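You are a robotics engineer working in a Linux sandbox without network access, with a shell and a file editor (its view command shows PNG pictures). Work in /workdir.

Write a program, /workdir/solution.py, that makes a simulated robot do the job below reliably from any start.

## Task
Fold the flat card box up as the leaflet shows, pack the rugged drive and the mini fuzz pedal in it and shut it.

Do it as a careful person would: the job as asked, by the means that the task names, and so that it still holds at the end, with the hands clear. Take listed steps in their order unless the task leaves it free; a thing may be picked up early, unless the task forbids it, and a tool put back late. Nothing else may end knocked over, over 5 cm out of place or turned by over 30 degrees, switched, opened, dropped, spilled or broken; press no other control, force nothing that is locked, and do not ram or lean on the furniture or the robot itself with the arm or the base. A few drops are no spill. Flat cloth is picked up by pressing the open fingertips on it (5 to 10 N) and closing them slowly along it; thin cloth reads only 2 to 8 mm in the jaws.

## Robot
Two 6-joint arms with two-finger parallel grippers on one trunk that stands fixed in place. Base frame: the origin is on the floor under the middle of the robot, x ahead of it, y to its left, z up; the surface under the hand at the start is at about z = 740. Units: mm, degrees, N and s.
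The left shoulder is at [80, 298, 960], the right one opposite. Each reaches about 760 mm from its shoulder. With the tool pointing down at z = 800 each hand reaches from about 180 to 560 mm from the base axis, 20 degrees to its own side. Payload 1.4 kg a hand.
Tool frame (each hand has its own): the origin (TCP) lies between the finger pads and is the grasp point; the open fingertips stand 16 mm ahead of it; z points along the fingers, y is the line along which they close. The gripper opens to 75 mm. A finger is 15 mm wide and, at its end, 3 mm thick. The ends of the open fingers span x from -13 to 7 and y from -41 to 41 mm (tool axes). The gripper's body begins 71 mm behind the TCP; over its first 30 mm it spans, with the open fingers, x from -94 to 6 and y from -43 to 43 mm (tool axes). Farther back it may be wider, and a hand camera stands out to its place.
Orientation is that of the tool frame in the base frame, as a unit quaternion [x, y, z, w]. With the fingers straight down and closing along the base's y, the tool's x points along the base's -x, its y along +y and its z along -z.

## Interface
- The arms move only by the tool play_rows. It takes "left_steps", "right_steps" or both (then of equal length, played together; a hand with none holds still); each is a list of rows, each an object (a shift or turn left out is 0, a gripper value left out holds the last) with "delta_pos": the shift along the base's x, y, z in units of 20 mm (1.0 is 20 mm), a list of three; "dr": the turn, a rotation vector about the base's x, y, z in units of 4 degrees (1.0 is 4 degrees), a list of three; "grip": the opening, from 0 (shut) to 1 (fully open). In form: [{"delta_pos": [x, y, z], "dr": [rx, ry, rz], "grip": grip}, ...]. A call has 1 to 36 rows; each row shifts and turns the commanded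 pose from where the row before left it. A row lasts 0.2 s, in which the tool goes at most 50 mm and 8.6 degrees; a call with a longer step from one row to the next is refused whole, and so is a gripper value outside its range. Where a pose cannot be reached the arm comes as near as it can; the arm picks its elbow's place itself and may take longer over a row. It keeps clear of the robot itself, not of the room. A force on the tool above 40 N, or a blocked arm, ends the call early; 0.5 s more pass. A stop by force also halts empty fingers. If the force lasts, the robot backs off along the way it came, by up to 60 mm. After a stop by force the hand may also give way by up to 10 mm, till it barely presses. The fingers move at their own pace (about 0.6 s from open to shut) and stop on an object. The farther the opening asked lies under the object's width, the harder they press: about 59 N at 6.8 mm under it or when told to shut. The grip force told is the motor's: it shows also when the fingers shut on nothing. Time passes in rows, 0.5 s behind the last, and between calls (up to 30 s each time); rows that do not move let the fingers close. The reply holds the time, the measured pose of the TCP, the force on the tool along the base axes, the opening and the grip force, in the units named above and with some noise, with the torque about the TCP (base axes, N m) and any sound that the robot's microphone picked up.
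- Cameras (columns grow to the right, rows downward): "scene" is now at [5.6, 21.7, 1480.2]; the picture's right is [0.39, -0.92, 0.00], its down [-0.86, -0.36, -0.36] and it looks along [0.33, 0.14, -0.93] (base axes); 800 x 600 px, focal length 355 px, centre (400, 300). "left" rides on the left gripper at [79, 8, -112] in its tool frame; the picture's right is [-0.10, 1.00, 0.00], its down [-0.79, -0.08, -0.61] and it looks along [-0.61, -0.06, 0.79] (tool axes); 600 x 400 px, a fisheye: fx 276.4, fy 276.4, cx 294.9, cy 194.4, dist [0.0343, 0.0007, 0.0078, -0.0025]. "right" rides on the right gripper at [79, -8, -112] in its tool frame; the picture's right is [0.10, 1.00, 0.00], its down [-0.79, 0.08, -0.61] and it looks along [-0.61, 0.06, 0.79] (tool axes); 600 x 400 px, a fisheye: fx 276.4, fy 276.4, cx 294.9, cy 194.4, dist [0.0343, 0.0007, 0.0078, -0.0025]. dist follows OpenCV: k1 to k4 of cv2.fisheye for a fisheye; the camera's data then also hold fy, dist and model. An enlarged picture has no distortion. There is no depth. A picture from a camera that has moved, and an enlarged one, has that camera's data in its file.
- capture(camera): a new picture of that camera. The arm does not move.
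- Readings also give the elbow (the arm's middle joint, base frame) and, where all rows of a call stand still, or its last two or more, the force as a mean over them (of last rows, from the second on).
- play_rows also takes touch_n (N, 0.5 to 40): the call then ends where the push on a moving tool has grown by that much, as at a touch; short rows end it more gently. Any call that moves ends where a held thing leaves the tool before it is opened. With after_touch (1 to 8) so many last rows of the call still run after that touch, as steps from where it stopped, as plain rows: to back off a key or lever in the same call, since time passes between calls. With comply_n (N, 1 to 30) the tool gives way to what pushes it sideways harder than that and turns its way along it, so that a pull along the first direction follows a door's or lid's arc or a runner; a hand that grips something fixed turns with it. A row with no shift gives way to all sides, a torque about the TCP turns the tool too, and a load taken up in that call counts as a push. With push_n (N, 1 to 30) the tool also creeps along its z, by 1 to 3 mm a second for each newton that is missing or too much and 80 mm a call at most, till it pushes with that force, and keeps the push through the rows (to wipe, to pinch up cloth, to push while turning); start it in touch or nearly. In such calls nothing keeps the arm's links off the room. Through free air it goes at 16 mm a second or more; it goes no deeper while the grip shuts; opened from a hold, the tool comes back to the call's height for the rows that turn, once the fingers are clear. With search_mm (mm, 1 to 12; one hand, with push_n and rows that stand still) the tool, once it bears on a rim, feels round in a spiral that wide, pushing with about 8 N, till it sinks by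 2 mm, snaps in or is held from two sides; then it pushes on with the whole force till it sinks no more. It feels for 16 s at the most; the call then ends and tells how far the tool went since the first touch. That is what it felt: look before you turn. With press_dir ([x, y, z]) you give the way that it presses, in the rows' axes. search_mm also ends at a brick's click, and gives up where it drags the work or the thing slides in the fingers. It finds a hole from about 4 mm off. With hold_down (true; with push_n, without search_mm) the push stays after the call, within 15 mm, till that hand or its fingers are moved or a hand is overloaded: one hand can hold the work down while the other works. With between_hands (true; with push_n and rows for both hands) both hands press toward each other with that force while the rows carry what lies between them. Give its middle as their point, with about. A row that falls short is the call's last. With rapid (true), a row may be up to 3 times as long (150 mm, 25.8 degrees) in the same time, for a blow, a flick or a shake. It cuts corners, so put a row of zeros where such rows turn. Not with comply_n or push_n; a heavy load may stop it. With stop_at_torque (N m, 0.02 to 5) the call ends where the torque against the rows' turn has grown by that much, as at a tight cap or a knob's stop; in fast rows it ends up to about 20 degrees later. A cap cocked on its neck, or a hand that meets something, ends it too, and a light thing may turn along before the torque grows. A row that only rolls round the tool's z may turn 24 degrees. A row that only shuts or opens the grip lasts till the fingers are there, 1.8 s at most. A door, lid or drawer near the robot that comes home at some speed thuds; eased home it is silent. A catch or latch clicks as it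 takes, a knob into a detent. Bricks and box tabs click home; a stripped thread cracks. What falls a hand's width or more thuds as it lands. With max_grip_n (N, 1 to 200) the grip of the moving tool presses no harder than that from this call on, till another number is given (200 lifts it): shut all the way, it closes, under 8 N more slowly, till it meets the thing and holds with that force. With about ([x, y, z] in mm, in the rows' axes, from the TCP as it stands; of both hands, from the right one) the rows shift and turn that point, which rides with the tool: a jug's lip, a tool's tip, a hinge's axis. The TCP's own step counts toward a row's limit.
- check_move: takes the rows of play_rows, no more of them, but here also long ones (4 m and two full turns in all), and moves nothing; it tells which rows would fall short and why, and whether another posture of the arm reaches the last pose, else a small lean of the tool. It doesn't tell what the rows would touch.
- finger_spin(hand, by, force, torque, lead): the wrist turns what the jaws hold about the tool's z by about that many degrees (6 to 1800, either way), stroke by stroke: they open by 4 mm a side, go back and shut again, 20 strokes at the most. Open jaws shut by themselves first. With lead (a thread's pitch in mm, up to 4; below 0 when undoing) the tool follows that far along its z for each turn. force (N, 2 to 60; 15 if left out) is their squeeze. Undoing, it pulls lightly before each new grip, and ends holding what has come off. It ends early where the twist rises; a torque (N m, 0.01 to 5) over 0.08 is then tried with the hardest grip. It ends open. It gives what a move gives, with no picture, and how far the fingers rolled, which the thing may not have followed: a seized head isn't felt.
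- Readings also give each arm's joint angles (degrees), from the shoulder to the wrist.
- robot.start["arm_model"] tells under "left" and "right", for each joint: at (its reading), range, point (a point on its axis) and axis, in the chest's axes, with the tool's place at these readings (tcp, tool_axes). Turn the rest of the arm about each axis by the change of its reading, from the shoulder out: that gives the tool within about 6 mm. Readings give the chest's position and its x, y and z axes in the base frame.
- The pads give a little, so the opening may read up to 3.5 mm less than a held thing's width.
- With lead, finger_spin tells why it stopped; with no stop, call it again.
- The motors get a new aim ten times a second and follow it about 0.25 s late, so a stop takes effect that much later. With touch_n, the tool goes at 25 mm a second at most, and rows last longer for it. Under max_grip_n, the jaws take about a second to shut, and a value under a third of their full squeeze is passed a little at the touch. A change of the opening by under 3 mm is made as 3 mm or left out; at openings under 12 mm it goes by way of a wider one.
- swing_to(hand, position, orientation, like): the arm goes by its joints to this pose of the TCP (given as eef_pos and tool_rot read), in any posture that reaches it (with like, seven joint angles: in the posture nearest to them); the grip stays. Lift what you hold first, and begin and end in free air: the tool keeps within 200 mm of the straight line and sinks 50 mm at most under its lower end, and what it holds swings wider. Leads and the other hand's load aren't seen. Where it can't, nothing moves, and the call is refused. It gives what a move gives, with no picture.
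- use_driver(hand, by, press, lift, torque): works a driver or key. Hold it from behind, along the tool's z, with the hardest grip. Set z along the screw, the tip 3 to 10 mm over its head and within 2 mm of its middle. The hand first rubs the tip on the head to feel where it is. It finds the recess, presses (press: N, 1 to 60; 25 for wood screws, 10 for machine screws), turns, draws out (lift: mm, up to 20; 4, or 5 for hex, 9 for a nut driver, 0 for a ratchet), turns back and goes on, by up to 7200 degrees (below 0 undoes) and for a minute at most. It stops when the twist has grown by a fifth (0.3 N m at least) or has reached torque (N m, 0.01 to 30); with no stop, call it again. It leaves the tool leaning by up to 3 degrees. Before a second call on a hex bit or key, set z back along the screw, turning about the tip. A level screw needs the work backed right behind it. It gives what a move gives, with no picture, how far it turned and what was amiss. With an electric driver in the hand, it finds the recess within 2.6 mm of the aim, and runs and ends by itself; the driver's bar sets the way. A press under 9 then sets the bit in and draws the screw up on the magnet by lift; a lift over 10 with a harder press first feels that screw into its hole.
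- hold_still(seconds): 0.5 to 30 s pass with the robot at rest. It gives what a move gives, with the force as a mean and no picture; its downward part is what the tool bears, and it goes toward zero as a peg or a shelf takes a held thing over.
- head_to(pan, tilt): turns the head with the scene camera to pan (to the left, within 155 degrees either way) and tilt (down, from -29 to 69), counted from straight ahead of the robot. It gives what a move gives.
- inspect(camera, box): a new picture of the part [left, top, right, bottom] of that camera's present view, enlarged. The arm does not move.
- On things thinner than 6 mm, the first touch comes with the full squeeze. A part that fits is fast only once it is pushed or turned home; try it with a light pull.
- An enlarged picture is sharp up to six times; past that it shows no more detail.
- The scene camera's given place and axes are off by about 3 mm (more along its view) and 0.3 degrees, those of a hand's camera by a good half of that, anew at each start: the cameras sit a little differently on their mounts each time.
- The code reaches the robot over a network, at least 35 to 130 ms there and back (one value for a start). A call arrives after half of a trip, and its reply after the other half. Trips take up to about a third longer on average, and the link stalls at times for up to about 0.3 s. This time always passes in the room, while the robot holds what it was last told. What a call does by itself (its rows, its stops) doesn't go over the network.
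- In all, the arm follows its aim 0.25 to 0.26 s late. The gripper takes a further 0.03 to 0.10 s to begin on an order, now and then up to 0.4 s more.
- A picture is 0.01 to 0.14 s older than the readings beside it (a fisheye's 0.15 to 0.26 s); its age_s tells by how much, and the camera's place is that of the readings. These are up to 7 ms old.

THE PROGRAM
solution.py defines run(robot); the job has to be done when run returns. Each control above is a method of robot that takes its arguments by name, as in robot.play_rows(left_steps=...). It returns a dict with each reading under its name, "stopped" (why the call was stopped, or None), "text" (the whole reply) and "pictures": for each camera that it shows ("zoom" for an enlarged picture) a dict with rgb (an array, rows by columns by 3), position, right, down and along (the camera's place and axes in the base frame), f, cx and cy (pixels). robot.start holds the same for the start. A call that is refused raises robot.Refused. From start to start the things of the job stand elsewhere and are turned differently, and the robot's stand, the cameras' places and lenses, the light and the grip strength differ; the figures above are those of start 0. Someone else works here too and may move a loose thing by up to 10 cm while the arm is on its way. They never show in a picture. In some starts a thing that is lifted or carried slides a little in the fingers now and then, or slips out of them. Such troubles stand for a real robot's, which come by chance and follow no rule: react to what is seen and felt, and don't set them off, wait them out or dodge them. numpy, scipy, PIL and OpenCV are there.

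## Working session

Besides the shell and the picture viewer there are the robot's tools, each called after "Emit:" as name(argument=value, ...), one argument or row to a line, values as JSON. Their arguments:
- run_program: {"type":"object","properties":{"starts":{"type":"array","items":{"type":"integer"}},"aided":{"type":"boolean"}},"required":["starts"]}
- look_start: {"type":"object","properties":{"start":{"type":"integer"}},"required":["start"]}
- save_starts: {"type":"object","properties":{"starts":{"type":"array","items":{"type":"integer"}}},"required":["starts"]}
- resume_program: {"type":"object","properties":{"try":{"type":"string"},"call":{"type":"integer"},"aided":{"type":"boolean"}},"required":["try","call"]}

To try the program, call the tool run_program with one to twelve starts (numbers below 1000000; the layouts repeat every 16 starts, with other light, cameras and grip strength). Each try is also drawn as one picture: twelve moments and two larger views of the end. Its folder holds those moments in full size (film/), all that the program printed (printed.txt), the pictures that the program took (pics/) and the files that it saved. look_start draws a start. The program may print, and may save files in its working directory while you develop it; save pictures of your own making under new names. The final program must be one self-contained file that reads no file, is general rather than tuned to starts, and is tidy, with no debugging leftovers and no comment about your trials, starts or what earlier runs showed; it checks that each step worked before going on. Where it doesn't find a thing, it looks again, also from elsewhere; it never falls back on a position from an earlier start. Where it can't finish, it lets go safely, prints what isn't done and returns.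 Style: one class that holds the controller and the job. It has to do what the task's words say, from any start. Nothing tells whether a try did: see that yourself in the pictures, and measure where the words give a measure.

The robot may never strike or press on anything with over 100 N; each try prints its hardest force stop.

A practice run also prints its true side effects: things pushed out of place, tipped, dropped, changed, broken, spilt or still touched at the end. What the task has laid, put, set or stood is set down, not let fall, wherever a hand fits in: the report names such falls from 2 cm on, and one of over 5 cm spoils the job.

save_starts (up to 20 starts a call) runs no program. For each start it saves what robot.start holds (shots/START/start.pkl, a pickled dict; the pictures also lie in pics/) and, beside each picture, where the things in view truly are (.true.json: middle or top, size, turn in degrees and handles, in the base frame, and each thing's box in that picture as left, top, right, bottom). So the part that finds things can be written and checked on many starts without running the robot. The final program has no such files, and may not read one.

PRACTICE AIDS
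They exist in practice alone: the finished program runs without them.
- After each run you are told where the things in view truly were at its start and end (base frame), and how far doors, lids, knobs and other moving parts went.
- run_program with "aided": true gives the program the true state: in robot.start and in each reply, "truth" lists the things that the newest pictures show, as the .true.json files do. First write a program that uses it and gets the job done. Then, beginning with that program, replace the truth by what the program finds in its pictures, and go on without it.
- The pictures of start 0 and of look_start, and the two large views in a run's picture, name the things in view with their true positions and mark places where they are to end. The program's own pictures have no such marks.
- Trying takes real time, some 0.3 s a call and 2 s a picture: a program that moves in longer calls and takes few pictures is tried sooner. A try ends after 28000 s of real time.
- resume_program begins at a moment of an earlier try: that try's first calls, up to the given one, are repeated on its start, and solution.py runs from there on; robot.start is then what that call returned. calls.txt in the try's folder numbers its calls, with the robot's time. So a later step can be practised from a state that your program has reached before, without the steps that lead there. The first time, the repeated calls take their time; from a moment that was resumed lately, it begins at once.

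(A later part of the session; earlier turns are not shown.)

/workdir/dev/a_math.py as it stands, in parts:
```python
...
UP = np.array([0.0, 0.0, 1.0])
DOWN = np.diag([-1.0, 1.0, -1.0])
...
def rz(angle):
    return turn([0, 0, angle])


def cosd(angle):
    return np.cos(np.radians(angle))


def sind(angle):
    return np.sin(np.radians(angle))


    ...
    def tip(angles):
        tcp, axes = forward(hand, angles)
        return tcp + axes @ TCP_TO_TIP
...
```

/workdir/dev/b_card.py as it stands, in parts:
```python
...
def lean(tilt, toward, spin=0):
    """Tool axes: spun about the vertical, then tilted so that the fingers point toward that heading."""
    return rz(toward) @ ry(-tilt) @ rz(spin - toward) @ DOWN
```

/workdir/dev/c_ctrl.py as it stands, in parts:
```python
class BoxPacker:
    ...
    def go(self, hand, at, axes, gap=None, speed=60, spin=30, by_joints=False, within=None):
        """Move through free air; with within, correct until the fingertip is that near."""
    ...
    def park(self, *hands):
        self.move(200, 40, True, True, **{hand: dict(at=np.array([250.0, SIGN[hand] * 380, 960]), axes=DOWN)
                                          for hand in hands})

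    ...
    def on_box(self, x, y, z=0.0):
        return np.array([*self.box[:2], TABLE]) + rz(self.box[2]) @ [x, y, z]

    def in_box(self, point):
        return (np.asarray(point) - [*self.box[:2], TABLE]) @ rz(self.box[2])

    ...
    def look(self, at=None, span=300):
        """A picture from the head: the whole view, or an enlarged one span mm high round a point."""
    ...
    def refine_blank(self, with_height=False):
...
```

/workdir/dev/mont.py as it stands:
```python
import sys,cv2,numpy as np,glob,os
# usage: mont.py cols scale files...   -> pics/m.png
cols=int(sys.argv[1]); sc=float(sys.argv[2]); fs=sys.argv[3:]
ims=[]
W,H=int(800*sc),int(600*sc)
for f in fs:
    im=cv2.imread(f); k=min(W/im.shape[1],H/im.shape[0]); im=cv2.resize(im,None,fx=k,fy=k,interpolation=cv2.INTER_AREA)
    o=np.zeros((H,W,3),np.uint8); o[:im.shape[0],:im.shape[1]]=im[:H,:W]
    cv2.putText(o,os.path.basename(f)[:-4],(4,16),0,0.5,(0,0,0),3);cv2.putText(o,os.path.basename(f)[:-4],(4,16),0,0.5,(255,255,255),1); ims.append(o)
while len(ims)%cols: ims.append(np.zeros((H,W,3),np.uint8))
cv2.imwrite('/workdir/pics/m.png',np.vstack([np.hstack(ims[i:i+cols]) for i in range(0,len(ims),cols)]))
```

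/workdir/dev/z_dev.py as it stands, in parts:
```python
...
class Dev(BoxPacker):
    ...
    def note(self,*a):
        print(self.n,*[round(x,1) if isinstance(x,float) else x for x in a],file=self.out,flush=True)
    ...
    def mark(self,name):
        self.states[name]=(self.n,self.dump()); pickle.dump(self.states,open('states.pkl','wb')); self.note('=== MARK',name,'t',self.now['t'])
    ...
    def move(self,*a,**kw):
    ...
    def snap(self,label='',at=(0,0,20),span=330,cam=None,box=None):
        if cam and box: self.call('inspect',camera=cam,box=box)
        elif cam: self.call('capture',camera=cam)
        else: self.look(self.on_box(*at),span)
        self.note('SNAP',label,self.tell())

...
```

```bash
cd /workdir && cat dev/a_math.py dev/b_card.py dev/c_ctrl.py
```

```text
import cv2
import numpy as np
from scipy.ndimage import gaussian_filter1d, map_coordinates
from scipy.optimize import least_squares
from scipy.spatial.transform import Rotation

TABLE = 740.0
CARD = 3.0
HANDS = ('left', 'right')
SIGN = {'left': 1, 'right': -1}
OTHER = {'left': 'right', 'right': 'left'}
UP = np.array([0.0, 0.0, 1.0])
DOWN = np.diag([-1.0, 1.0, -1.0])
MIRROR = np.diag([1.0, -1.0, 1.0])

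# The arm: six joints in degrees, the right arm being the mirror image of the left one.
JOINT_LOW = np.array([-148.0, -88, 2, -88, 2, -118])
JOINT_HIGH = np.array([173.0, 118, 175, 88, 178, 118])
STIFFNESS = np.array([80.0, 80, 80, 10, 10, 10])
BACKLASH = np.array([0.18, 0.07, 0.0, 0.14, 0.15, 0.14])
WRIST_TO_TCP = np.array([44.0, 0.0, 166.3])
TCP_TO_TIP = np.array([-3.0, 0.0, 16.0])


def turn(vector):
    """Rotation matrix of a rotation vector in degrees."""
    return cv2.Rodrigues(np.radians(np.asarray(vector, float)))[0]


def turn_of(matrix):
    return Rotation.from_matrix(matrix).as_rotvec(degrees=True)


def rx(angle):
    return turn([angle, 0, 0])


def ry(angle):
    return turn([0, angle, 0])


def rz(angle):
    return turn([0, 0, angle])


def cosd(angle):
    return np.cos(np.radians(angle))


def sind(angle):
    return np.sin(np.radians(angle))


def atand(y, x):
    return np.degrees(np.arctan2(y, x))


def wrap(angle, period=360):
    return (angle + period / 2) % period - period / 2


def links(hand, q):
    """Shoulder, elbow, the two wrist points and the TCP, and the tool's axes."""
    axes = rz(-q[0])
    points = [np.array([60.0, 300.0, 960.0]) + axes @ [20, 0, 0]]
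    for angle, link in ((q[1], [0, 0, 264]), (q[2] - 90, [245, 0, 60]), (q[3] - 90, [0, 0, -74])):
        axes = axes @ ry(angle)
        points.append(points[-1] + axes @ link)
    axes = axes @ rx(q[4] - 90) @ rz(q[5]) @ DOWN
    points = np.array(points + [points[-1] + axes @ WRIST_TO_TCP])
    if hand == 'right':
        return points @ MIRROR, MIRROR @ axes @ MIRROR
    return points, axes


def forward(hand, q):
    points, axes = links(hand, q)
    return points[-1], axes


def inverse(hand, tcp, axes):
    """Joint angles for a TCP pose; NaN where the arm is too short."""
    if hand == 'right':
        tcp, axes = MIRROR @ tcp, MIRROR @ axes @ MIRROR
    wrist = tcp - axes @ WRIST_TO_TCP - [60, 300, 960]
    swing = -atand(wrist[1], wrist[0])
    m = rz(swing) @ axes @ DOWN
    pitch, roll, spin = atand(m[0, 2], m[2, 2]), atand(-m[1, 2], np.hypot(m[1, 0], m[1, 1])), atand(m[1, 0], m[1, 1])
    x, _, z = rz(swing) @ wrist - [20, 0, 0] + ry(pitch) @ [0, 0, 74]
    reach, upper, fore = np.hypot(x, z), 264.0, np.hypot(245, 60)
    if not 30 < reach < upper + fore:
        return np.full(6, np.nan)
    lift = atand(x, z) - np.degrees(np.arccos((upper**2 + reach**2 - fore**2) / (2 * upper * reach)))
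    bend = 180 + atand(60, 245) - np.degrees(np.arccos((upper**2 + fore**2 - reach**2) / (2 * upper * fore)))
    return np.array([swing, lift, bend, pitch - lift - bend + 180, roll + 90, spin])


def jacobian(hand, q):
    """Millimetres of the fingertip for each degree of a joint."""
    def tip(angles):
        tcp, axes = forward(hand, angles)
        return tcp + axes @ TCP_TO_TIP
    here = tip(q)
    return np.array([(tip(q + step) - here) / 0.01 for step in 0.01 * np.eye(6)]).T


def friction(q):
    """Degrees by which the joints trail their commands; the shoulder's grows with the weight that it bears."""
    points, axes = links('left', np.r_[0, q[1:]])
    x = points[:, 0] - points[0, 0]
    load = 9.81e-3 * (1.47 * x[1] / 2 + 0.98 * (x[1] + x[2]) / 2 + 0.87 * x[3] + 0.7 * (x[3] + 75 * axes[0, 2]))
    return np.array([0.41, 0.5 + 0.125 * abs(load), 1.1, 1.3, 1.0, 0.85])


def project(camera, points):
    """Pixel indices of points in the base frame."""
    x, y, z = np.moveaxis((np.asarray(points, float) - camera['position']) @ camera['axes'], -1, 0)
    if camera.get('model') == 'fisheye':
        radius = np.hypot(x, y) + 1e-9
        angle = np.minimum(np.arctan2(radius, z), 1.6)
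        scale = angle * np.polyval(np.r_[camera['dist'][::-1], 1], angle**2) / radius
    else:
        scale = 1 / np.maximum(z, 1.0)
    return np.stack([camera['cx'] - 0.5 + camera['f'] * x * scale,
                     camera['cy'] - 0.5 + camera.get('fy', camera['f']) * y * scale], -1)


def sample(image, pixels, outside=0.0):
    return map_coordinates(image, [pixels[..., 1], pixels[..., 0]], order=1, cval=outside)


# The blank, in the box's frame: x from the floor's middle toward the lid, y to the left, z up.
def both_sides(half):
    return half + [(x, -y) for x, y in half[::-1]]


def blank_panels():
    """name: (parent, point on the crease, axis of the crease, outline)."""
    panels = {
        'floor': (None, None, None, both_sides([(66.6, 91.4), (-66.6, 91.4)])),
        'front': ('floor', (-66.6, 0), (0, 1), both_sides([(-66.6, 93.4), (-110.5, 93.4)])),
        'top': ('front', (-109.8, 0), (0, 1), both_sides([(-110.5, 89.5), (-116.4, 89.5)])),
        'inner': ('top', (-116.4, 0), (0, 1), both_sides(
            [(-116.4, 89.3), (-157.7, 86.4), (-157.7, 68), (-160.7, 66), (-160.7, 35), (-157.7, 33)])),
        'back': ('floor', (66.6, 0), (0, -1), both_sides([(110.5, 92), (66.6, 92)])),
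        'lid': ('back', (109.6, 0), (0, -1), both_sides([(233.6, 88), (110.5, 88)])),
        'flap': ('lid', (232.6, 0), (0, -1), both_sides([(268.6, 72), (233.6, 83)])),
    }
    for hand, s in SIGN.items():
        def own(outline):
            return [(x, s * y) for x, y in outline[::s]]
        panels[hand + ' side'] = ('floor', (0, s * 91.4), (s, 0), own(
            [(64, 91.4), (64, 135), (-64, 135), (-64, 91.4)]))
        panels[hand + ' front ear'] = (hand + ' side', (-63.1, 0), (0, 1), own(
            [(-64, 95), (-64, 133.4), (-99.5, 133.4), (-119.3, 123), (-119.3, 95)]))
        panels[hand + ' back ear'] = (hand + ' side', (63.1, 0), (0, -1), own(
            [(115, 95), (115, 123), (94.5, 133.4), (64, 133.4), (64, 95)]))
        panels[hand + ' wing'] = ('lid', (0, s * 87.1), (s, 0), own(
            [(227.5, 87.1), (214, 122.6), (156, 122.6), (145, 118), (134, 112), (124.5, 104), (118.5, 95),
             (116.5, 87.1)]))
    return panels


PANELS = blank_panels()


def blank_rim():
    """Points along the flat blank's outline that have open table beside them, and their outward normals."""
    outlines = [np.float32(panel[3]) for panel in PANELS.values()]
    points, normals = [], []
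    for outline in outlines:
        for a, b in zip(np.roll(outline, 1, 0), outline):
            length = np.linalg.norm(b - a)
            along = (b - a) / length
            normal = np.array([along[1], -along[0]])
            for run in np.arange(2.5, length - 2, 4):
                point = a + run * along
                if all(cv2.pointPolygonTest(other, (point + gap * normal).tolist(), False) < 0
                       for other in outlines for gap in (1, 5, 9)):
                    points.append([*point, 0])
                    normals.append([*normal, 0])
    return np.array(points), np.array(normals)


RIM, RIM_NORMALS = blank_rim()


def lean(tilt, toward, spin=0):
    """Tool axes: spun about the vertical, then tilted so that the fingers point toward that heading."""
    return rz(toward) @ ry(-tilt) @ rz(spin - toward) @ DOWN


class BoxPacker:
    def __init__(self, robot):
        self.robot = robot
        self.now = robot.start
        self.heard = ''
        self.aim = {hand: self.read_pose(hand) for hand in HANDS}
        self.opening = {hand: 75.0 for hand in HANDS}
        self.push = {hand: np.zeros(3) for hand in HANDS}
        self.way = {hand: np.zeros(6) for hand in HANDS}
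        self.drag = {hand: np.ones(6) for hand in HANDS}
        self.doubt = {hand: np.diag([0.3] * 3 + [0.01] * 3 + [0.1**2] * 6) for hand in HANDS}
        self.eased = {hand: True for hand in HANDS}
        self.errors = {hand: np.zeros(15) for hand in HANDS}
        self.sightings = {hand: [] for hand in HANDS}
        self.scene_shift = np.zeros(3)
        self.overview = None
        self.box = None
        self.folds = {name: 0.0 for name in PANELS if name != 'floor'}

    # ---- readings

    def call(self, name, **arguments):
        reply = getattr(self.robot, name)(**arguments)
        if 'left_eef_pos' in reply:
            self.now = reply
        return reply

    def read_pose(self, hand):
        return np.array(self.now[hand + '_eef_pos']), Rotation.from_quat(self.now[hand + '_tool_rot']).as_matrix()

    def joints(self, hand):
        told = np.delete(self.now[hand + '_joint angles'], 2)
        fine = inverse(hand, *self.read_pose(hand))
        return fine if np.all(abs(fine - told) < 1) else told

    def true_tcp(self, hand, q, way, errors):
        tcp, axes = forward(hand, q + errors[:6] - BACKLASH * way)
        return tcp + errors[6:9], axes

    def tip(self, hand):
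        """Where the point between the fingertips truly is, and the tool's axes."""
        tcp, axes = self.true_tcp(hand, self.joints(hand), self.way[hand], self.errors[hand])
        return tcp + axes @ TCP_TO_TIP, axes

    def joints_for(self, hand, tip, axes):
        errors = self.errors[hand]
        return inverse(hand, tip - axes @ TCP_TO_TIP - errors[6:9], axes) - errors[:6]

    def reaches(self, hand, tip, axes, margin=3):
        q = self.joints_for(hand, tip, axes)
        return bool(np.all(q > JOINT_LOW + margin) and np.all(q < JOINT_HIGH - margin) and q[2] > 22 + 2 * margin)

    # ---- motion

    def lead(self, hand, q, way, push):
        """How far each joint's command must lie ahead of it to overcome its friction and to give the push."""
        ahead = friction(q) * self.drag[hand] * way
        if push.any():
            ahead += np.degrees(np.degrees(jacobian(hand, q).T @ push) / 1000 / STIFFNESS)
        return ahead

    def learn(self, hand, wanted, way):
        """Kalman update of the commanded pose and the joints' friction from where a free move ended."""
        q = self.joints(hand)
        tcp, axes = forward(hand, q)
        ahead = [forward(hand, q + step) for step in 0.01 * np.eye(6)]
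        rates = np.array([np.r_[at - tcp, turn_of(turned @ axes.T)] for at, turned in ahead]).T / 0.01
        slid = abs(way) == 1
        model = np.c_[np.linalg.inv(rates), -np.diag(friction(q) * way)][slid]
        noise = np.diag(np.array([0.12, 0.2, 0.25, 0.3, 0.2, 0.2])[slid]**2)
        gain = self.doubt[hand] @ model.T @ np.linalg.inv(model @ self.doubt[hand] @ model.T + noise)
        change = gain @ np.clip(q - wanted, -2.5, 2.5)[slid]
        self.doubt[hand] -= gain @ model @ self.doubt[hand]
        self.aim[hand] = self.aim[hand][0] + change[:3], turn(change[3:6]) @ self.aim[hand][1]
        self.drag[hand] += change[6:]

    def move(self, speed=40, spin=25, free=False, by_joints=False, options=None, **paths):
        """Take the hands through their waypoints together; speed and spin are in mm and degrees a second.

        A waypoint holds any of: at (fingertip), axes, gap (opening, mm) and push (force, N)."""
        paths = {hand: path if isinstance(path, list) else [path] for hand, path in paths.items()}
        state, track = {}, {hand: [] for hand in paths}
        for hand in paths:
            at, axes = self.tip(hand)
            state[hand] = dict(at=at, axes=axes, gap=self.opening[hand], push=self.push[hand])
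        for k in range(max(map(len, paths.values()))):
            goals = {hand: {**state[hand], **(path[k] if k < len(path) else {})} for hand, path in paths.items()}
            seconds = 0
            for hand, goal in goals.items():
                seconds = max(seconds, np.linalg.norm(goal['at'] - state[hand]['at']) / speed, goal.pop('seconds', 0),
                              np.linalg.norm(turn_of(goal['axes'] @ state[hand]['axes'].T)) / spin,
                              abs(goal['gap'] - state[hand]['gap']) / 100,
                              np.linalg.norm(goal['push'] - state[hand]['push']) / 25)
            count = max(1, int(np.ceil(seconds / 0.2 - 0.2)))
            for hand, goal in goals.items():
                old = state[hand]
                swing = turn_of(goal['axes'] @ old['axes'].T)
                ends = [self.joints_for(hand, end['at'], end['axes']) for end in (old, goal)]
                for part in np.arange(1, count + 1) / count:
                    at, gap, push = (old[key] + part * (goal[key] - old[key]) for key in ('at', 'gap', 'push'))
                    q = (ends[0] + part * (ends[1] - ends[0]) if by_joints
                         else self.joints_for(hand, at, turn(part * swing) @ old['axes']))
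                    if not (np.all(q > JOINT_LOW - 2) and np.all(q < JOINT_HIGH + 2)):
                        raise RuntimeError(f'the {hand} hand does not reach {np.round(at)} {q}')
                    track[hand].append((q, gap, push))
            state = goals
        for steps in track.values():
            steps += steps[-1:] * (2 if speed > 80 else 1 if free else 0)
        return self.play(track, free, options or {})

    def play(self, track, free, options):
        """Send joint tracks as rows, each joint led by its friction. An idle arm is eased into its friction."""
        commands, ends = {}, {}
        count = max(map(len, track.values()))
        for hand in HANDS:
            q = self.joints(hand)
            if hand in track:
                slack, way = self.way[hand], np.zeros(6)
                last = q - BACKLASH * slack
                commands[hand] = []
                for q, gap, push in track[hand]:
                    way, slack = (np.clip(old + (q - last) / 0.08, -1, 1) for old in (way, slack))
                    last, motor = q, q + BACKLASH * slack
                    commands[hand].append((motor + self.lead(hand, q, way, push), gap))
                ends[hand] = motor, way
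                self.way[hand], self.push[hand], self.eased[hand] = slack, push, False
            elif not self.eased[hand]:
                commands[hand] = [(q + self.lead(hand, q, np.zeros(6), self.push[hand]), self.opening[hand])] * count
                self.eased[hand] = True
        rows = {hand: [] for hand in commands}
        for k in range(count):
            steps = {}
            for hand in commands:
                tcp, axes = forward(hand, np.clip(commands[hand][k][0], JOINT_LOW + 0.5, JOINT_HIGH - 0.5))
                steps[hand] = tcp - self.aim[hand][0], turn_of(axes @ self.aim[hand][1].T)
                self.aim[hand] = tcp, axes
            parts = 1 + int(max(max(np.linalg.norm(shift) / 49, np.linalg.norm(swing) / 8.5)
                                for shift, swing in steps.values()))
            for hand, (shift, swing) in steps.items():
                row = dict(delta_pos=(shift / parts / 20).tolist(), dr=(swing / parts / 4).tolist())
                gap = commands[hand][k][1]
                if gap != self.opening[hand]:
                    row['grip'], self.opening[hand] = float(np.clip(gap / 75, 0, 1)), gap
                rows[hand] += [row] * parts
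        for first in range(0, max(map(len, rows.values())), 36):
            reply = self.call('play_rows', **{hand + '_steps': rows[hand][first:first + 36] for hand in rows}, **options)
            if reply['stopped']:
                for hand in rows:
                    self.aim[hand] = self.read_pose(hand)
                    self.doubt[hand] += np.diag([30.0] * 3 + [1.0] * 3 + [0] * 6)
                return reply
        for hand in rows:
            self.doubt[hand] += np.diag([0.15] * 3 + [0.001] * 3 + [0] * 6)
            if free and hand in ends:
                self.learn(hand, *ends[hand])
        return reply

    def go(self, hand, at, axes, gap=None, speed=60, spin=30, by_joints=False, within=None):
        """Move through free air; with within, correct until the fingertip is that near."""
        point = dict(at=np.asarray(at, float), axes=axes, gap=self.opening[hand] if gap is None else gap,
                     push=np.zeros(3))
        self.move(speed, spin, True, by_joints, **{hand: dict(point)})
        for _ in range(3 if within else 0):
            if np.linalg.norm(self.tip(hand)[0] - at) < within:
                break
            self.move(speed, spin, True, **{hand: dict(point, seconds=0.4)})

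    def park(self, *hands):
        self.move(200, 40, True, True, **{hand: dict(at=np.array([250.0, SIGN[hand] * 380, 960]), axes=DOWN)
                                          for hand in hands})

    # ---- the box's frame

    def on_box(self, x, y, z=0.0):
        return np.array([*self.box[:2], TABLE]) + rz(self.box[2]) @ [x, y, z]

    def in_box(self, point):
        return (np.asarray(point) - [*self.box[:2], TABLE]) @ rz(self.box[2])

    # ---- pictures

    def picture(self, reply, name):
        camera = dict(reply['pictures'][name])
        u, _, v = np.linalg.svd(np.array([camera['right'], camera['down'], camera['along']]).T)
        camera.update(axes=u @ v, position=np.array(camera['position'], float))
        rgb = camera['rgb'].astype(np.float32)
        camera['light'] = rgb.mean(-1)
        camera['warmth'] = (rgb[..., 0] - rgb[..., 2]) / (camera['light'] + 15)
        return camera

    def look(self, at=None, span=300):
        """A picture from the head: the whole view, or an enlarged one span mm high round a point."""
        if at is None:
            camera = self.overview = self.picture(self.call('capture', camera='scene'), 'scene')
        else:
            view = self.overview
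            half = np.clip(span / 2 * view['f'] / ((at - view['position']) @ view['axes'][:, 2]), 50, 290)
            half = np.array([half * 4 / 3, half])
            middle = np.clip(project(view, at), half, [800, 600] - half)
            frame = [int(value) for value in (*(middle - half), *(middle + half))]
            camera = self.picture(self.call('inspect', camera='scene', box=frame), 'zoom')
        return dict(camera, position=camera['position'] + self.scene_shift)

    def fit_rim(self, camera, place, count, radii):
        """Fit count numbers, with which place(numbers, points) puts the flat blank into the picture."""
        numbers = np.zeros(count)
        for radius in radii:
            here = place(numbers, RIM)
            facing = ((camera['position'] - here) * (place(numbers, RIM + RIM_NORMALS) - here)).sum(1) > 0
            rim = RIM + np.where(facing, 0, CARD)[:, None] * UP
            pixels = project(camera, place(numbers, rim))
            along = project(camera, place(numbers, rim + np.cross(UP, RIM_NORMALS))) - pixels
            normals = along[:, ::-1] * [-1, 1] / (np.linalg.norm(along, axis=1)[:, None] + 1e-9)
            steps = np.arange(-radius - 3, radius + 3.1, 0.5)
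            lines = pixels[:, None] + normals[:, None] * steps[:, None]
            drop = np.nan_to_num(-gaussian_filter1d(sample(camera['warmth'], lines, np.nan), 1.5, axis=1, order=1))
            drop *= np.roll(sample(camera['light'], lines), -5, 1) > 50
            best = drop[:, 6:-6].argmax(1) + 6
            before, peak, after = (drop[np.arange(len(best)), best + k] for k in (-1, 0, 1))
            found = (peak > 0.025) & (peak > before) & (peak > after)
            if found.sum() < 40:
                return None
            offset = steps[best] + 0.25 * (before - after) / (before - 2 * peak + after - 1e-9)
            edges, normals, rim = (pixels + normals * offset[:, None])[found], normals[found], rim[found]
            fit = least_squares(
                lambda x: np.r_[((project(camera, place(x, rim)) - edges) * normals).sum(1), 0.02 * x],
                numbers, loss='cauchy', f_scale=radius / 8)
            numbers = fit.x
        return numbers, int((abs(fit.fun[:-count]) < 0.8).sum()), np.linalg.inv(fit.jac.T @ fit.jac)

    def refine_blank(self, with_height=False):
        camera = self.look(self.on_box(50, 0), 560)
        box = self.box

        def place(x, points):
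            return points @ rz(box[2] + x[2]).T + [box[0] + x[0], box[1] + x[1], TABLE + x[3:].sum()]
        fit = self.fit_rim(camera, place, 4 if with_height else 3, (24, 14, 8, 4, 4))
        if fit is None or fit[1] < 110:
            return False
        self.box = box + fit[0][:3]
        self.scene_shift[2] -= fit[0][3:].sum()
        return True

    def hand_view(self, hand):
        """A picture from a hand, placed where that camera truly is as far as the arm's errors are known."""
        camera = self.picture(self.call('capture', camera=hand), hand)
        tcp, axes = forward(hand, self.joints(hand))
        camera['arm'] = self.joints(hand), self.way[hand].copy(), (camera['position'] - tcp) @ axes, axes.T @ camera['axes']
        camera['position'], camera['axes'] = self.camera_pose(hand, camera['arm'], self.errors[hand])
        return camera

    def camera_pose(self, hand, arm, errors):
        q, way, mount, mount_axes = arm
        tcp, axes = self.true_tcp(hand, q, way, errors)
        return tcp + axes @ (mount + errors[9:12]), axes @ turn(errors[12:]) @ mount_axes

    def sight_blank(self, hand):
        """Learn the arm's errors from where its camera sees the flat blank."""
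        camera = self.hand_view(hand)
        eye, origin, heading = camera['position'], self.on_box(0, 0), rz(self.box[2])
        first = np.zeros(3)
        if len(self.sightings[hand]) < 2:
            warmth = cv2.GaussianBlur(np.clip(camera['warmth'], 0, 0.7), (0, 0), 3)
            inner, outer = ((RIM[::2] + side * RIM_NORMALS[::2]) @ heading.T + origin - eye for side in (-9, 9))
            grid = np.stack(np.meshgrid(*[np.arange(-8, 8.1, 2)] * 3), -1).reshape(-1, 3)
            first = max(grid, key=lambda x: np.nansum(sample(warmth, project(camera, inner @ turn(x) + eye), np.nan)
                                                      - sample(warmth, project(camera, outer @ turn(x) + eye), np.nan)))

        def place(x, points):
            return (points @ heading.T + origin - eye - x[:3]) @ turn(first + x[3:]) + eye
        fit = self.fit_rim(camera, place, 6, (20, 14, 9, 6, 4, 4))
        if fit is None or fit[1] < 70:
            return False
        x, _, spread = fit
        weight = np.linalg.cholesky(np.linalg.inv(spread + np.diag([0.6**2] * 3 + [0.17**2] * 3))).T
        self.sightings[hand].append((camera['arm'], eye + x[:3], turn(first + x[3:]) @ camera['axes'], weight))
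        usual = np.array([1, 1.5, 1.5, 4, 4, 4, 6, 6, 2, 1.7, 1.7, 1.7, 0.2, 0.2, 0.2])

        def misfit(errors):
            parts = [errors / usual]
            for arm, position, axes, weight in self.sightings[hand]:
                at, model_axes = self.camera_pose(hand, arm, errors)
                parts.append(weight @ np.r_[position - at, turn_of(axes @ model_axes.T)])
            return np.concatenate(parts)
        self.errors[hand] = least_squares(misfit, self.errors[hand], loss='soft_l1', f_scale=2).x
        self.note('sight', hand, fit[1], x, first)
        return True

    def calibrate(self, hand):
        s = SIGN[hand]
        for x, y, z, tilt, roll, spin in ((0, 70, 130, 20, 0, 0), (20, 70, 80, 25, -25, 80), (-20, 90, 60, 10, -20, 30),
                                          (40, 20, 70, 40, 0, 0), (40, 60, 70, 20, 20, -30), (0, 0, 80, 30, 15, -80),
                                          (-50, 40, 70, 10, -15, -40), (60, 60, 70, 30, 10, 60)):
            at = self.on_box(x, s * y, z)
            bearing = atand(at[1] - s * 300, at[0] - 60)
            for more in (0, 10, 20, 30):
                axes = rz(bearing) @ ry(-tilt - more) @ rx(s * roll) @ rz(s * spin) @ DOWN
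                if tilt + more <= 50 and self.reaches(hand, at, axes, 8):
                    self.go(hand, at, axes, 0, 150, 40, by_joints=True)
                    self.call('hold_still', seconds=0.5)
                    self.sight_blank(hand)
                    break
```

```bash
cd /workdir && cat dev/z_dev.py dev/e3.py dev/mk.py dev/show.sh; ls dev/e*.py
```

```text
import pickle, base64, traceback, zlib
np.set_printoptions(precision=1, suppress=True, linewidth=220)
SHORT={'left side':'ls','right side':'rs','left front ear':'lf','right front ear':'rf','left back ear':'lb','right back ear':'rb','front wall':'F','wall top':'T','inner wall':'I','back wall':'B','lid':'L','lid flap':'fl','left lid wing':'lw','right lid wing':'rw'}
class Dev(BoxPacker):
    def __init__(self, robot):
        super().__init__(robot)
        self.n=0; self.truth={t['name']:t for t in robot.start.get('truth') or []}; self.states={}; self.shots=[]
        self.out=open('log.txt','w')
        if STATE:
            self.__dict__.update(pickle.loads(zlib.decompress(base64.b64decode(STATE))))
    def note(self,*a):
        print(self.n,*[round(x,1) if isinstance(x,float) else x for x in a],file=self.out,flush=True)
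    def dump(self):
        d={k:v for k,v in self.__dict__.items() if k not in('robot','now','out','states','shots')}
        if d['overview']: d['overview']={k:v for k,v in d['overview'].items() if np.ndim(v)<2 or k=='axes'}
        return pickle.dumps(d)
    def mark(self,name):
        self.states[name]=(self.n,self.dump()); pickle.dump(self.states,open('states.pkl','wb')); self.note('=== MARK',name,'t',self.now['t'])
    def call(self,name,**kw):
        r=super().call(name,**kw); self.n+=1
        if r['stopped']: self.note('STOPPED',r['stopped'])
        extra=[l for l in r['text'].split('\n') if not l.startswith(('t:','left_','right_','left joints','right joints','chest','head pan','taken','stops so far','stopped in')) and 'times; it has' not in l]
        if extra: self.note('TEXT',extra)
        if r.get('pictures'):
            self.seen={t['name']:t for t in r.get('truth') or []}; self.truth.update(self.seen)
            for k,c in r['pictures'].items():
                self.shots.append(dict(n=self.n,cam=k,truth=self.seen,now={a:b for a,b in self.now.items() if a not in('pictures','truth','text')},state=self.dump()))
            pickle.dump(self.shots,open('shots.pkl','wb'))
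        return r
    def move(self,*a,**kw):
        r=super().move(*a,**kw)
        if VERBOSE:
            for h in HANDS:
                if h in kw:
                    w=[x for x in (kw[h] if isinstance(kw[h],list) else [kw[h]]) if 'at' in x]
                    p=self.tip(h)[0]; B=rz(self.box[2]) if self.box is not None else np.eye(3)
                    self.note('  ',h[0],self.in_box(p) if self.box is not None else p,'err',(p-w[-1]['at'])@B if w else '','F',np.array(r[h+'_ft_force'])@B,'w',r[h+'_gripper_width'])
        return r
    def tell(self):
        b=self.seen.get('flat card box')
        return ' '.join(f"{SHORT[k[14:]]}={t['now']:.0f}" for k,t in sorted(self.seen.items()) if k[14:] in SHORT and abs(t.get('now',0))>.5)+(f" box={[int(x) for x in b['centre']]},{b['yaw']+90:.0f},t{b['tilt']}" if b else '')
    def snap(self,label='',at=(0,0,20),span=330,cam=None,box=None):
        if cam and box: self.call('inspect',camera=cam,box=box)
        elif cam: self.call('capture',camera=cam)
        else: self.look(self.on_box(*at),span)
        self.note('SNAP',label,self.tell())

def run(robot):
    d=Dev(robot)
    try: experiment(d)
    except Exception: d.note(traceback.format_exc()); print('EXC')
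    d.mark('end')
def experiment(d):
    global VERBOSE
    VERBOSE=False
    t=d.truth['flat card box']; d.box=np.array([*t['centre'][:2],t['yaw']+90])
    d.call('head_to',pan=10,tilt=62); d.park(*HANDS); d.look()
    d.note(d.refine_blank(True),d.box,d.scene_shift)
    for h in HANDS:
        d.calibrate(h); d.note(d.errors[h],d.drag[h]); d.park(h)
    d.note(d.refine_blank(),d.box)
    d.mark('cal'); VERBOSE=True
    B=rz(d.box[2])
    A=B@lean(30,50,50)
    d.go('right',d.on_box(0,-20,50),A,60,150,by_joints=True)
    d.go('right',d.on_box(0,-20,10),A)
    d.move(right=dict(at=d.on_box(0,-20,4),push=-12*UP))
    A=B@lean(20,-90,0); gap=60; off=-A[:,1]*gap/2
    def P(y,z): return d.on_box(0,y,z)+off
    d.go('left',P(143,50),A,gap,150,by_joints=True)
    d.go('left',P(143,6),A,speed=40)
    d.move(20,left=dict(at=P(143,1),push=-2*UP))
    d.snap('down',at=(0,130,0),span=100); d.snap(cam='left')
    d.move(15,left=[dict(at=P(135,1)),dict(push=B@[0,-4,-1])])
    d.snap('in',at=(0,130,0),span=100)
    def arc(a,r,f): return dict(at=P(91.4+r*cosd(a),1+r*sind(a)),push=B@[0,-f*cosd(a),-f*sind(a)])
    for a in (10,20,30,45):
        d.move(15,left=[arc(a-5,43.6,4),arc(a,43.6,4)]); d.snap(a,at=(0,100,0),span=200)
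    d.snap(cam='left')
    d.mark('s45')
# mk.py experiment.py [run mark] : builds solution.py; prints the call number to resume from
import sys,pickle,base64,glob,zlib
src=''.join(open(f).read() for f in sorted(glob.glob('/workdir/dev/[a-z]_*.py')))
st=''
if len(sys.argv)>2:
    n,s=pickle.load(open(glob.glob(f'/workdir/runs/{sys.argv[2]}*')[0]+'/states.pkl','rb'))[sys.argv[3]]; st=base64.b64encode(zlib.compress(s)).decode(); print('resume call',n)
open('/workdir/solution.py','w').write(src+f'\nSTATE={st!r}\nVERBOSE=True\n'+open(sys.argv[1]).read())
#!/bin/bash
# show.sh [n pictures] [cols] [scale] [start]: log after the first mark + montage of the last n pictures
cd /workdir; d=$(ls -d runs/*${4:+_start$4} | tail -1); echo $d $(date +%H:%M); grep -v ' sight ' $d/log.txt | tail -${L:-70}
python3 dev/mont.py ${2:-3} ${3:-0.6} $(ls $d/pics/*.png | tail -${1:-6})
dev/e1.py
dev/e2.py
dev/e3.py
dev/e4.py
dev/e5.py
```

```bash
cd /workdir && cat dev/e4.py dev/e5.py; ls runs; ls pics; ls start0/pics
```

```text
VERBOSE=False
def experiment(d):
    rng=np.random.default_rng(0); data=[]
    d.park(*HANDS)
    for big in range(7):
        base={}
        for h in HANDS:
            s=SIGN[h]
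            while True:
                r=rng.uniform(230,620); a=rng.uniform(-10,15); p=np.array([60+r*cosd(a),s*(300+r*sind(a)),880]); 
                A=rz(s*a)@ry(-rng.uniform(0,40))@rx(rng.uniform(-30,30))@rz(rng.uniform(-80,80))@DOWN
                if d.reaches(h,p,A,12) and p[0]<600: break
            base[h]=(p,A)
        d.move(150,40,False,True,**{h:dict(at=base[h][0],axes=base[h][1],gap=0) for h in HANDS})
        for k in range(10):
            q0={h:d.joints(h) for h in HANDS}; g={}; sc=rng.choice([.15,.5,1]); 
            for h in HANDS:
                while True:
                    p,A=d.tip(h); g[h]=dict(at=p+sc*(base[h][0]-p+rng.uniform(-30,30,3)),axes=turn(sc*rng.uniform(-4,4,3))@A)
                    if d.reaches(h,g[h]['at'],g[h]['axes']): break
            sp=rng.choice([15,30,60]); t0=d.now['t']
            d.move(sp,25,False,**{h:dict(g[h]) for h in HANDS}); q1={h:d.joints(h) for h in HANDS}; t1=d.now['t']
            d.call('hold_still',seconds=1)
            for h in HANDS: data.append(dict(h=h,q0=q0[h],qd=d.joints_for(h,g[h]['at'],g[h]['axes']),qc=inverse(h,*d.aim[h]),q1=q1[h],q2=d.joints(h),way=d.way[h].copy(),T=t1-t0,F=d.now[h+'_ft_force']))
    pickle.dump(data,open('fr.pkl','wb'))
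def experiment(d):
    B=rz(d.box[2])
    d.move(left=dict(at=d.on_box(0,110,60),push=0*UP),right=dict(push=-18*UP))
    for tilt in (42,):
        A=B@lean(tilt,-90,0); gap=70; off=-A[:,1]*gap/2
        def P(y,z): return d.on_box(0,y,z)+off
        def fin(): d.note('finger',d.in_box(d.tip('left')[0]+d.tip('left')[1][:,1]*gap/2))
        d.go('left',P(143,30),A,gap,60)
        d.go('left',P(143,8),A,speed=40)
        d.move(20,left=dict(at=P(143,0),push=-5*UP))
        d.move(15,left=[dict(at=P(135,0)),dict(push=B@[0,-10,-4])]); fin()
        def arc(a,r,f): return dict(at=P(91.4+r*cosd(a),1+r*sind(a)),push=B@[0,-f*cosd(a),-f*sind(a)],seconds=.6)
        d.move(15,left=[arc(0,43.6,10),arc(5,43.6,10)])
        for a in (10,15,20,27,35,45):
            d.move(15,left=[arc(a,43.6,10 if a<30 else 6)]); fin(); d.snap(a,at=(0,100,0),span=200)
        d.move(left=dict(at=P(150,20),push=0*UP)); d.snap('released',at=(0,100,0),span=200)
002_start0
003_start11
004_start11
004_start13
004_start9
005_start2
006_start10
006_start7
007_start2
008_start2
009_start2
m.png
m2.png
ov0.png
ov1.png
ov2.png
ov3.png
000_left.json
000_left.png
000_right.json
000_right.png
000_scene.json
000_scene.png
```

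View /workdir/start0/pics/000_scene.png

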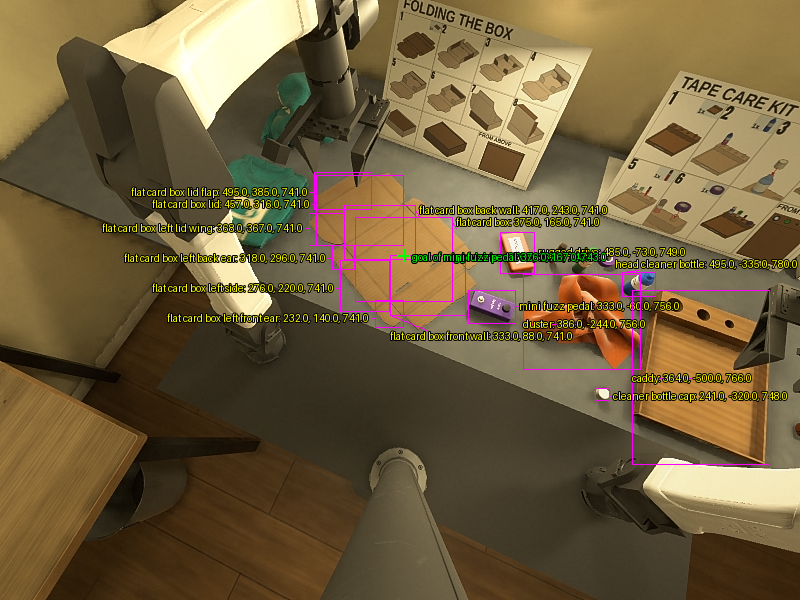

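```bash
cd /workdir && cat > dev/e6.py <<'EOF'
def experiment(d):
    B=rz(d.box[2])
    A=B@lean(30,50,50)
    d.go('right',d.on_box(0,-20,50),A,60,150,by_joints=True)
    d.go('right',d.on_box(0,-20,10),A)
    d.move(right=dict(at=d.on_box(0,-20,4),push=-18*UP))
    d.mark('held')
    def ang(n='left side'): return d.truth['flat card box '+n]['now']
    first=True
    for tilt,f,v in ((20,8,40),(35,8,40),(20,14,40),(5,12,40),(35,12,80)):
        A=B@lean(tilt,-90,0); gap=70; off=-A[:,1]*gap/2
        def P(y,z): return d.on_box(0,y,z)+off
        def fin(): d.note('finger',d.in_box(d.tip('left')[0]+d.tip('left')[1][:,1]*gap/2))
        d.go('left',P(145,40),A,gap,150 if first else 60,by_joints=first); first=False
        d.go('left',P(145,8),A,speed=40)
        d.move(20,left=dict(at=P(145,0),push=-5*UP))
        def arc(a,r,f): return dict(at=P(91.4+r*cosd(a),1+r*sind(a)),push=B@[0,-f*cosd(a),-f*sind(a)])
        d.move(v,left=[dict(at=P(135,0),push=B@[0,-f,-5],seconds=.8),dict(seconds=.4)]+[arc(a,43.6,f) for a in (15,30,45)])
        fin(); d.snap((tilt,f,v),at=(0,100,0),span=200)
        if ang()>10: break
        d.move(left=dict(at=P(140,40),push=0*UP))
    d.snap(cam='left'); d.snap(cam='right')
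EOF
python3 dev/mk.py dev/e6.py 007 cal
```

```text
resume call 55
```

Emit:
resume_program(
  try="007_start2",
  call=55,
  aided=true,
)

```text
start 2: the program ran to its end; ended at 133 s after 35 calls; force stops 0; side effects: post box is still touched; picture: runs/010_start2/film.png
truly, at the start (base frame, mm): flat card box middle [430.0, 100.0, 741.0], turned -83.0 degrees; rugged drive middle [468.0, -135.0, 749.0], turned 177.0 degrees; flat card box inside top [432.0, 100.0, 743.0], turned -83.0 degrees; mini fuzz pedal middle [333.0, -101.0, 756.0], turned -61.0 degrees; folded teal t-shirt middle [414.0, 507.0, 771.0], turned -89.0 degrees; folded teal t-shirt middle [423.0, 512.0, 750.0], turned -91.0 degrees; cleaner bottle cap middle [291.0, -370.0, 748.0], turned 90.0 degrees; caddy middle [414.0, -550.0, 766.0], turned -90.0 degrees; duster middle [436.0, -294.0, 756.0], its own corners [[422.0, -178.0, 742.0], [363.0, -267.0, 741.0], [352.0, -387.0, 741.0], [504.0, -300.0, 741.0]], 29% lying open; head cleaner bottle middle [545.0, -385.0, 780.0], turned -90.0 degrees; cracked roller middle [375.0, -750.0, 747.0], turned -90.0 degrees; flat card box left front ear middle [327.0, 201.0, 741.0], turned to -0.0 degrees (shut 90.0, open 0.0); swab tube middle [550.0, -265.0, 780.0], turned -90.0 degrees; flat card box left side middle [417.0, 212.0, 741.0], turned to 0.0 degrees (shut 90.0, open 0.0); teal t-shirt middle [699.0, 520.0, 775.0], its own corners (two of the hem, then the upper outer ends) [[618.0, 525.0, 742.0], [694.0, 543.0, 741.0], [715.0, 422.0, 741.0], [638.0, 593.0, 743.0]], the middle of its top edge [790.0, 468.0, 742.0], 17% lying open; flat card box left back ear middle [504.0, 222.0, 741.0], turned to 0.0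 degrees (shut 90.0, open 0.0)
truly, at the end (base frame, mm): flat card box middle [431.0, 93.0, 741.0], turned -84.0 degrees; rugged drive middle [468.0, -135.0, 749.0], turned 177.0 degrees; flat card box inside top [433.0, 93.0, 743.0], turned -84.0 degrees; mini fuzz pedal middle [333.0, -101.0, 756.0], turned -61.0 degrees; flat card box left side middle [419.0, 206.0, 741.0], turned to 0.0 degrees (shut 90.0, open 0.0); flat card box front wall middle [343.0, 84.0, 742.0], turned to 0.0 degrees (shut 90.0, open 0.0); flat card box right side middle [443.0, -19.0, 742.0], turned to 0.3 degrees (shut 90.0, open 0.0); flat card box left front ear middle [329.0, 196.0, 742.0], turned to 0.0 degrees (shut 90.0, open 0.0); flat card box back wall middle [519.0, 103.0, 742.0], turned to 0.1 degrees (shut 90.0, open 0.0); flat card box wall top middle [318.0, 81.0, 742.0], turned to -0.0 degrees (shut 90.0, open 0.0); flat card box left back ear middle [506.0, 215.0, 741.0], turned to 0.0 degrees (shut 90.0, open 0.0); flat card box right front ear middle [353.0, -29.0, 742.0], turned to 0.1 degrees (shut 90.0, open 0.0); flat card box inner wall middle [294.0, 78.0, 742.0], turned to -0.0 degrees (shut 90.0, open 0.0); flat card box right back ear middle [530.0, -10.0, 742.0], turned to 0.4 degrees (shut 90.0, open 0.0); flat card box lid middle [601.0, 111.0, 742.0], turned to -0.1 degrees (shut 90.0, open 0.0); flat card box left lid wing middle [593.0, 214.0, 742.0], turned to -0.0 degrees (shut 90.0, open 0.0)
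truly, parts that move: flat card box left front ear turns from 90 (shut) to 0 (open) degrees: -0 at the start, -0 to -0 on the way, 0 at the end; flat card box left side turns from 90 (shut) to 0 (open) degrees: 0 at the start, 0 to 1.2 on the way, 0 at the end; flat card box left back ear turns from 90 (shut) to 0 (open) degrees: 0 at the start, 0 to 0 on the way, 0 at the end; flat card box inner wall turns from 90 (shut) to 0 (open) degrees: -0 at the start, -0 to -0 on the way, -0 at the end; flat card box wall top turns from 90 (shut) to 0 (open) degrees: -0 at the start, -0 to -0 on the way, -0 at the end; flat card box front wall turns from 90 (shut) to 0 (open) degrees: -0 at the start, -0 to -0 on the way, 0 at the end; flat card box back wall turns from 90 (shut) to 0 (open) degrees: -0 at the start, -0 to 0.1 on the way, 0.1 at the end; flat card box right side turns from 90 (shut) to 0 (open) degrees: 0 at the start, 0 to 0.3 on the way, 0.3 at the end
```

```bash
cd /workdir && dev/show.sh 4 2 0.7
```

```text
runs/010_start2 04:23
56    r [ -4.4 -18.3  48. ] err [-4.4  1.7 -2. ] F [-7.9 -7.6  1.1] w 60.1
57    r [ -3.7 -22.9   7.5] err [-3.7 -2.9 -2.5] F [0.2 1.6 3.3] w 60.1
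58    r [ -7.2 -23.9   1.8] err [-7.2 -3.9 -2.2] F [-4.9 -3.4 22.6] w 60.1
58 === MARK held t 87.7
59    l [ -2.6 111.5  50.2] err [-2.6 -0.6 -1.7] F [-7.9  1.8  1.6] w 70.2
60    l [ -1.9 114.   17.9] err [-1.9  1.9 -2.1] F [ 1.3 -0.6  2.9] w 70.2
61    l [ -1.4 114.8  10.4] err [-1.4  2.7 -1.6] F [-7.4  2.9  7. ] w 69.9
62    l [-0.5 72.  35.4] err [ -0.5 -17.3  -8.4] F [-1.   1.  -5.8] w 70.2
62 finger [ -0.5 104.4  22. ]
63 SNAP (20, 8, 40) ls=1 box=[430, 100, 741],7,t0
64    l [ -2.6 105.   50.5] err [-2.6 -2.1 -1.4] F [ 5.1 -1.3 -3.5] w 70.2
65    l [ -0.1 118.1  57.9] err [-0.1  1.7 -2.2] F [ 1.2 -1.   4. ] w 70.2
66    l [ -0.8 116.6  27.8] err [-0.8  0.3 -0.3] F [1.1 0.4 3.9] w 70.2
67    l [ -2.  118.4  18.6] err [-2.   2.  -1.4] F [-9.3  0.3  8.9] w 69.9
68    l [-2.5 81.7 44. ] err [ -2.5 -11.9  -7.9] F [-1.7  0.6 -3.5] w 70.2
68 finger [ -2.4 110.1  23.6]
69 SNAP (35, 8, 40) ls=1 box=[430, 100, 741],7,t0
70    l [  3.  110.6  59.8] err [ 3.  -0.7 -0.3] F [-0.5 -1.4 -3.8] w 70.2
71    l [ -1.2 111.3  50.6] err [-1.2 -0.9 -1.4] F [ 9.4  0.5 -2.4] w 70.2
72    l [ -1.  113.   19.6] err [-1.   0.9 -0.4] F [0.3 0.8 3.1] w 70.2
73    l [  0.2 113.4  10.2] err [ 0.2  1.3 -1.8] F [-6.7  1.8  9.3] w 69.9
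74    l [ 0.9 66.9 29.7] err [  0.9 -22.4 -14.1] F [ 0.2  3.7 -5.5] w 69.9
74 finger [ 1.  99.1 16. ]
75 SNAP (20, 14, 40) ls=1 box=[430, 98, 741],7,t0
76    l [ -1.7 100.7  54. ] err [-1.7 -6.4  2. ] F [ 7.4 -1.3 -3.3] w 70.2
77    l [ -1.3 110.   44. ] err [-1.3 -0.1  1. ] F [-9.1  3.4  1.7] w 70.2
78    l [ -2.1 111.4  10.7] err [-2.1  1.3 -0.3] F [ 0.3 -0.1  3.6] w 70.2
79    l [ -4.1 111.5   0.7] err [-4.1  1.4 -2.3] F [-9.8  3.6  6.1] w 70.2
80 TEXT ['left hand out of reach, approached as far as the arm can: row 7 (row 7: the arm would meet the other arm; short by 22.0 mm and 2.0 degrees)']
80    l [-4.3 91.7  1.3] err [ -4.3   4.4 -33.6] F [-1.8 11.4  2.5] w 71.1
80 finger [ -4.7 126.6  -2. ]
81 SNAP (5, 12, 40) ls=1 box=[430, 98, 741],7,t0
82    l [ 0.  99.6 13.7] err [  0.   -5.5 -29.3] F [ 1.9 -1.7 -3.5] w 70.2
83    l [ -5.3 111.4  29.1] err [ -5.3  -4.9 -31. ] F [ 7.1 -0.1 -3.5] w 70.2
84    l [  6.2 106.5  25.2] err [ 6.2 -9.8 -2.8] F [0.5 1.4 4.1] w 70.2
85    l [  5.8 108.4  22.2] err [ 5.8 -7.9  2.1] F [ 0.4 -1.6 11.2] w 69.7
86    l [ 4.3 97.6 23.2] err [  4.3   4.  -28.7] F [2.8 8.9 0.4] w 70.5
86 finger [  6.2 124.1   0.5]
87 SNAP (35, 12, 80) ls=1 box=[431, 93, 741],6,t0
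88    l [ -3.8 106.1  42.9] err [ -3.8  -5.2 -17.2] F [-0.8 -0.7 -3.9] w 70.2
89 SNAP   box=[431, 93, 741],6,t0
90 SNAP   box=[431, 93, 741],6,t0
90 === MARK end t 133.0
```

View /workdir/pics/m.png

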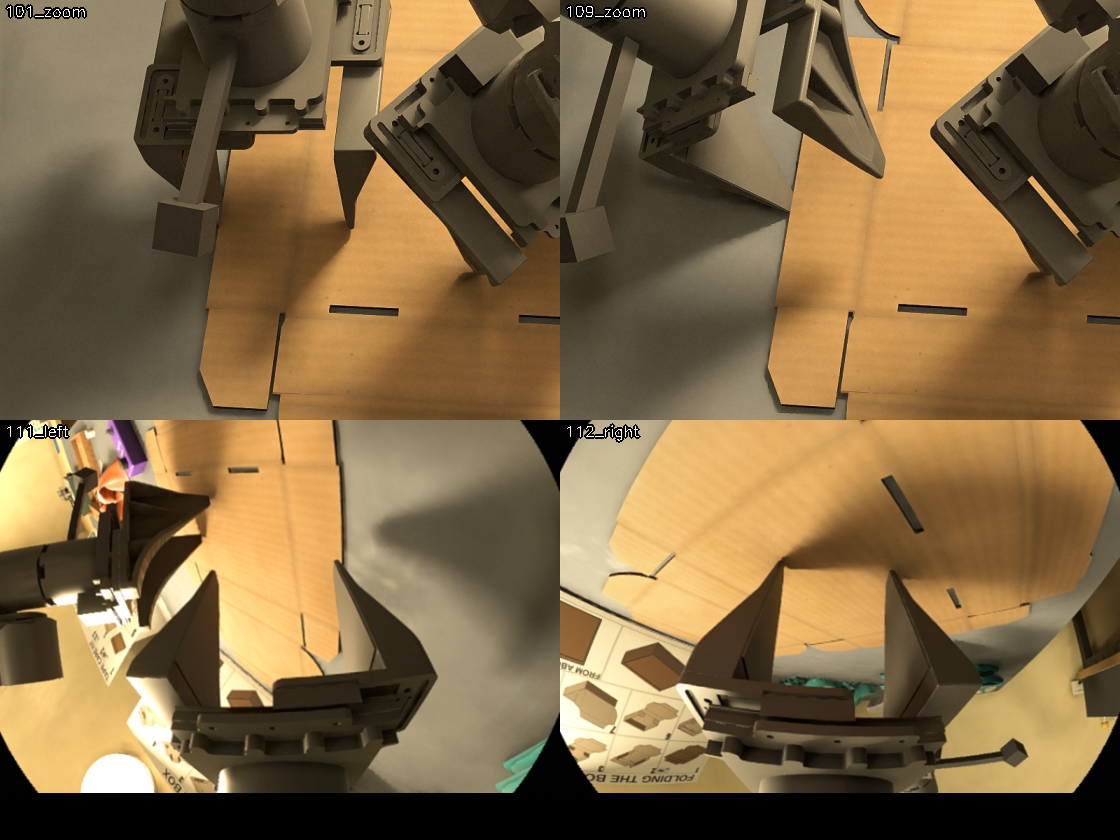

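```bash
cd /workdir && cat > dev/e7.py <<'EOF'
def experiment(d):
    def sync():
        d.snap('sync',span=500); t=d.truth['flat card box']; d.box=np.array([*t['centre'][:2],t['yaw']+90])+off0; d.note(d.box,d.refine_blank(),d.box)
    t=d.truth['flat card box']; off0=d.box-np.array([*t['centre'][:2],t['yaw']+90]); d.note(off0)
    B=rz(d.box[2])
    A=B@lean(0,0,0)
    d.go('left',d.on_box(30,0,50),A,70,150,by_joints=True)
    d.go('left',d.on_box(30,0,10),A)
    d.move(left=dict(at=d.on_box(30,0,3),push=-10*UP))
    d.move(40,left=dict(at=d.on_box(30,0,3)+[-90,0,0],axes=DOWN)); d.snap('half',span=500)
    d.move(40,left=dict(at=d.on_box(30,0,3)+[-180,0,0],axes=DOWN))
    d.move(left=dict(at=d.on_box(30,0,50)+[-180,0,0],push=0*UP)); d.park('left')
    sync()
    d.look()
    d.mark('edge')
EOF
python3 dev/mk.py dev/e7.py 007 cal
```

```text
resume call 55
```

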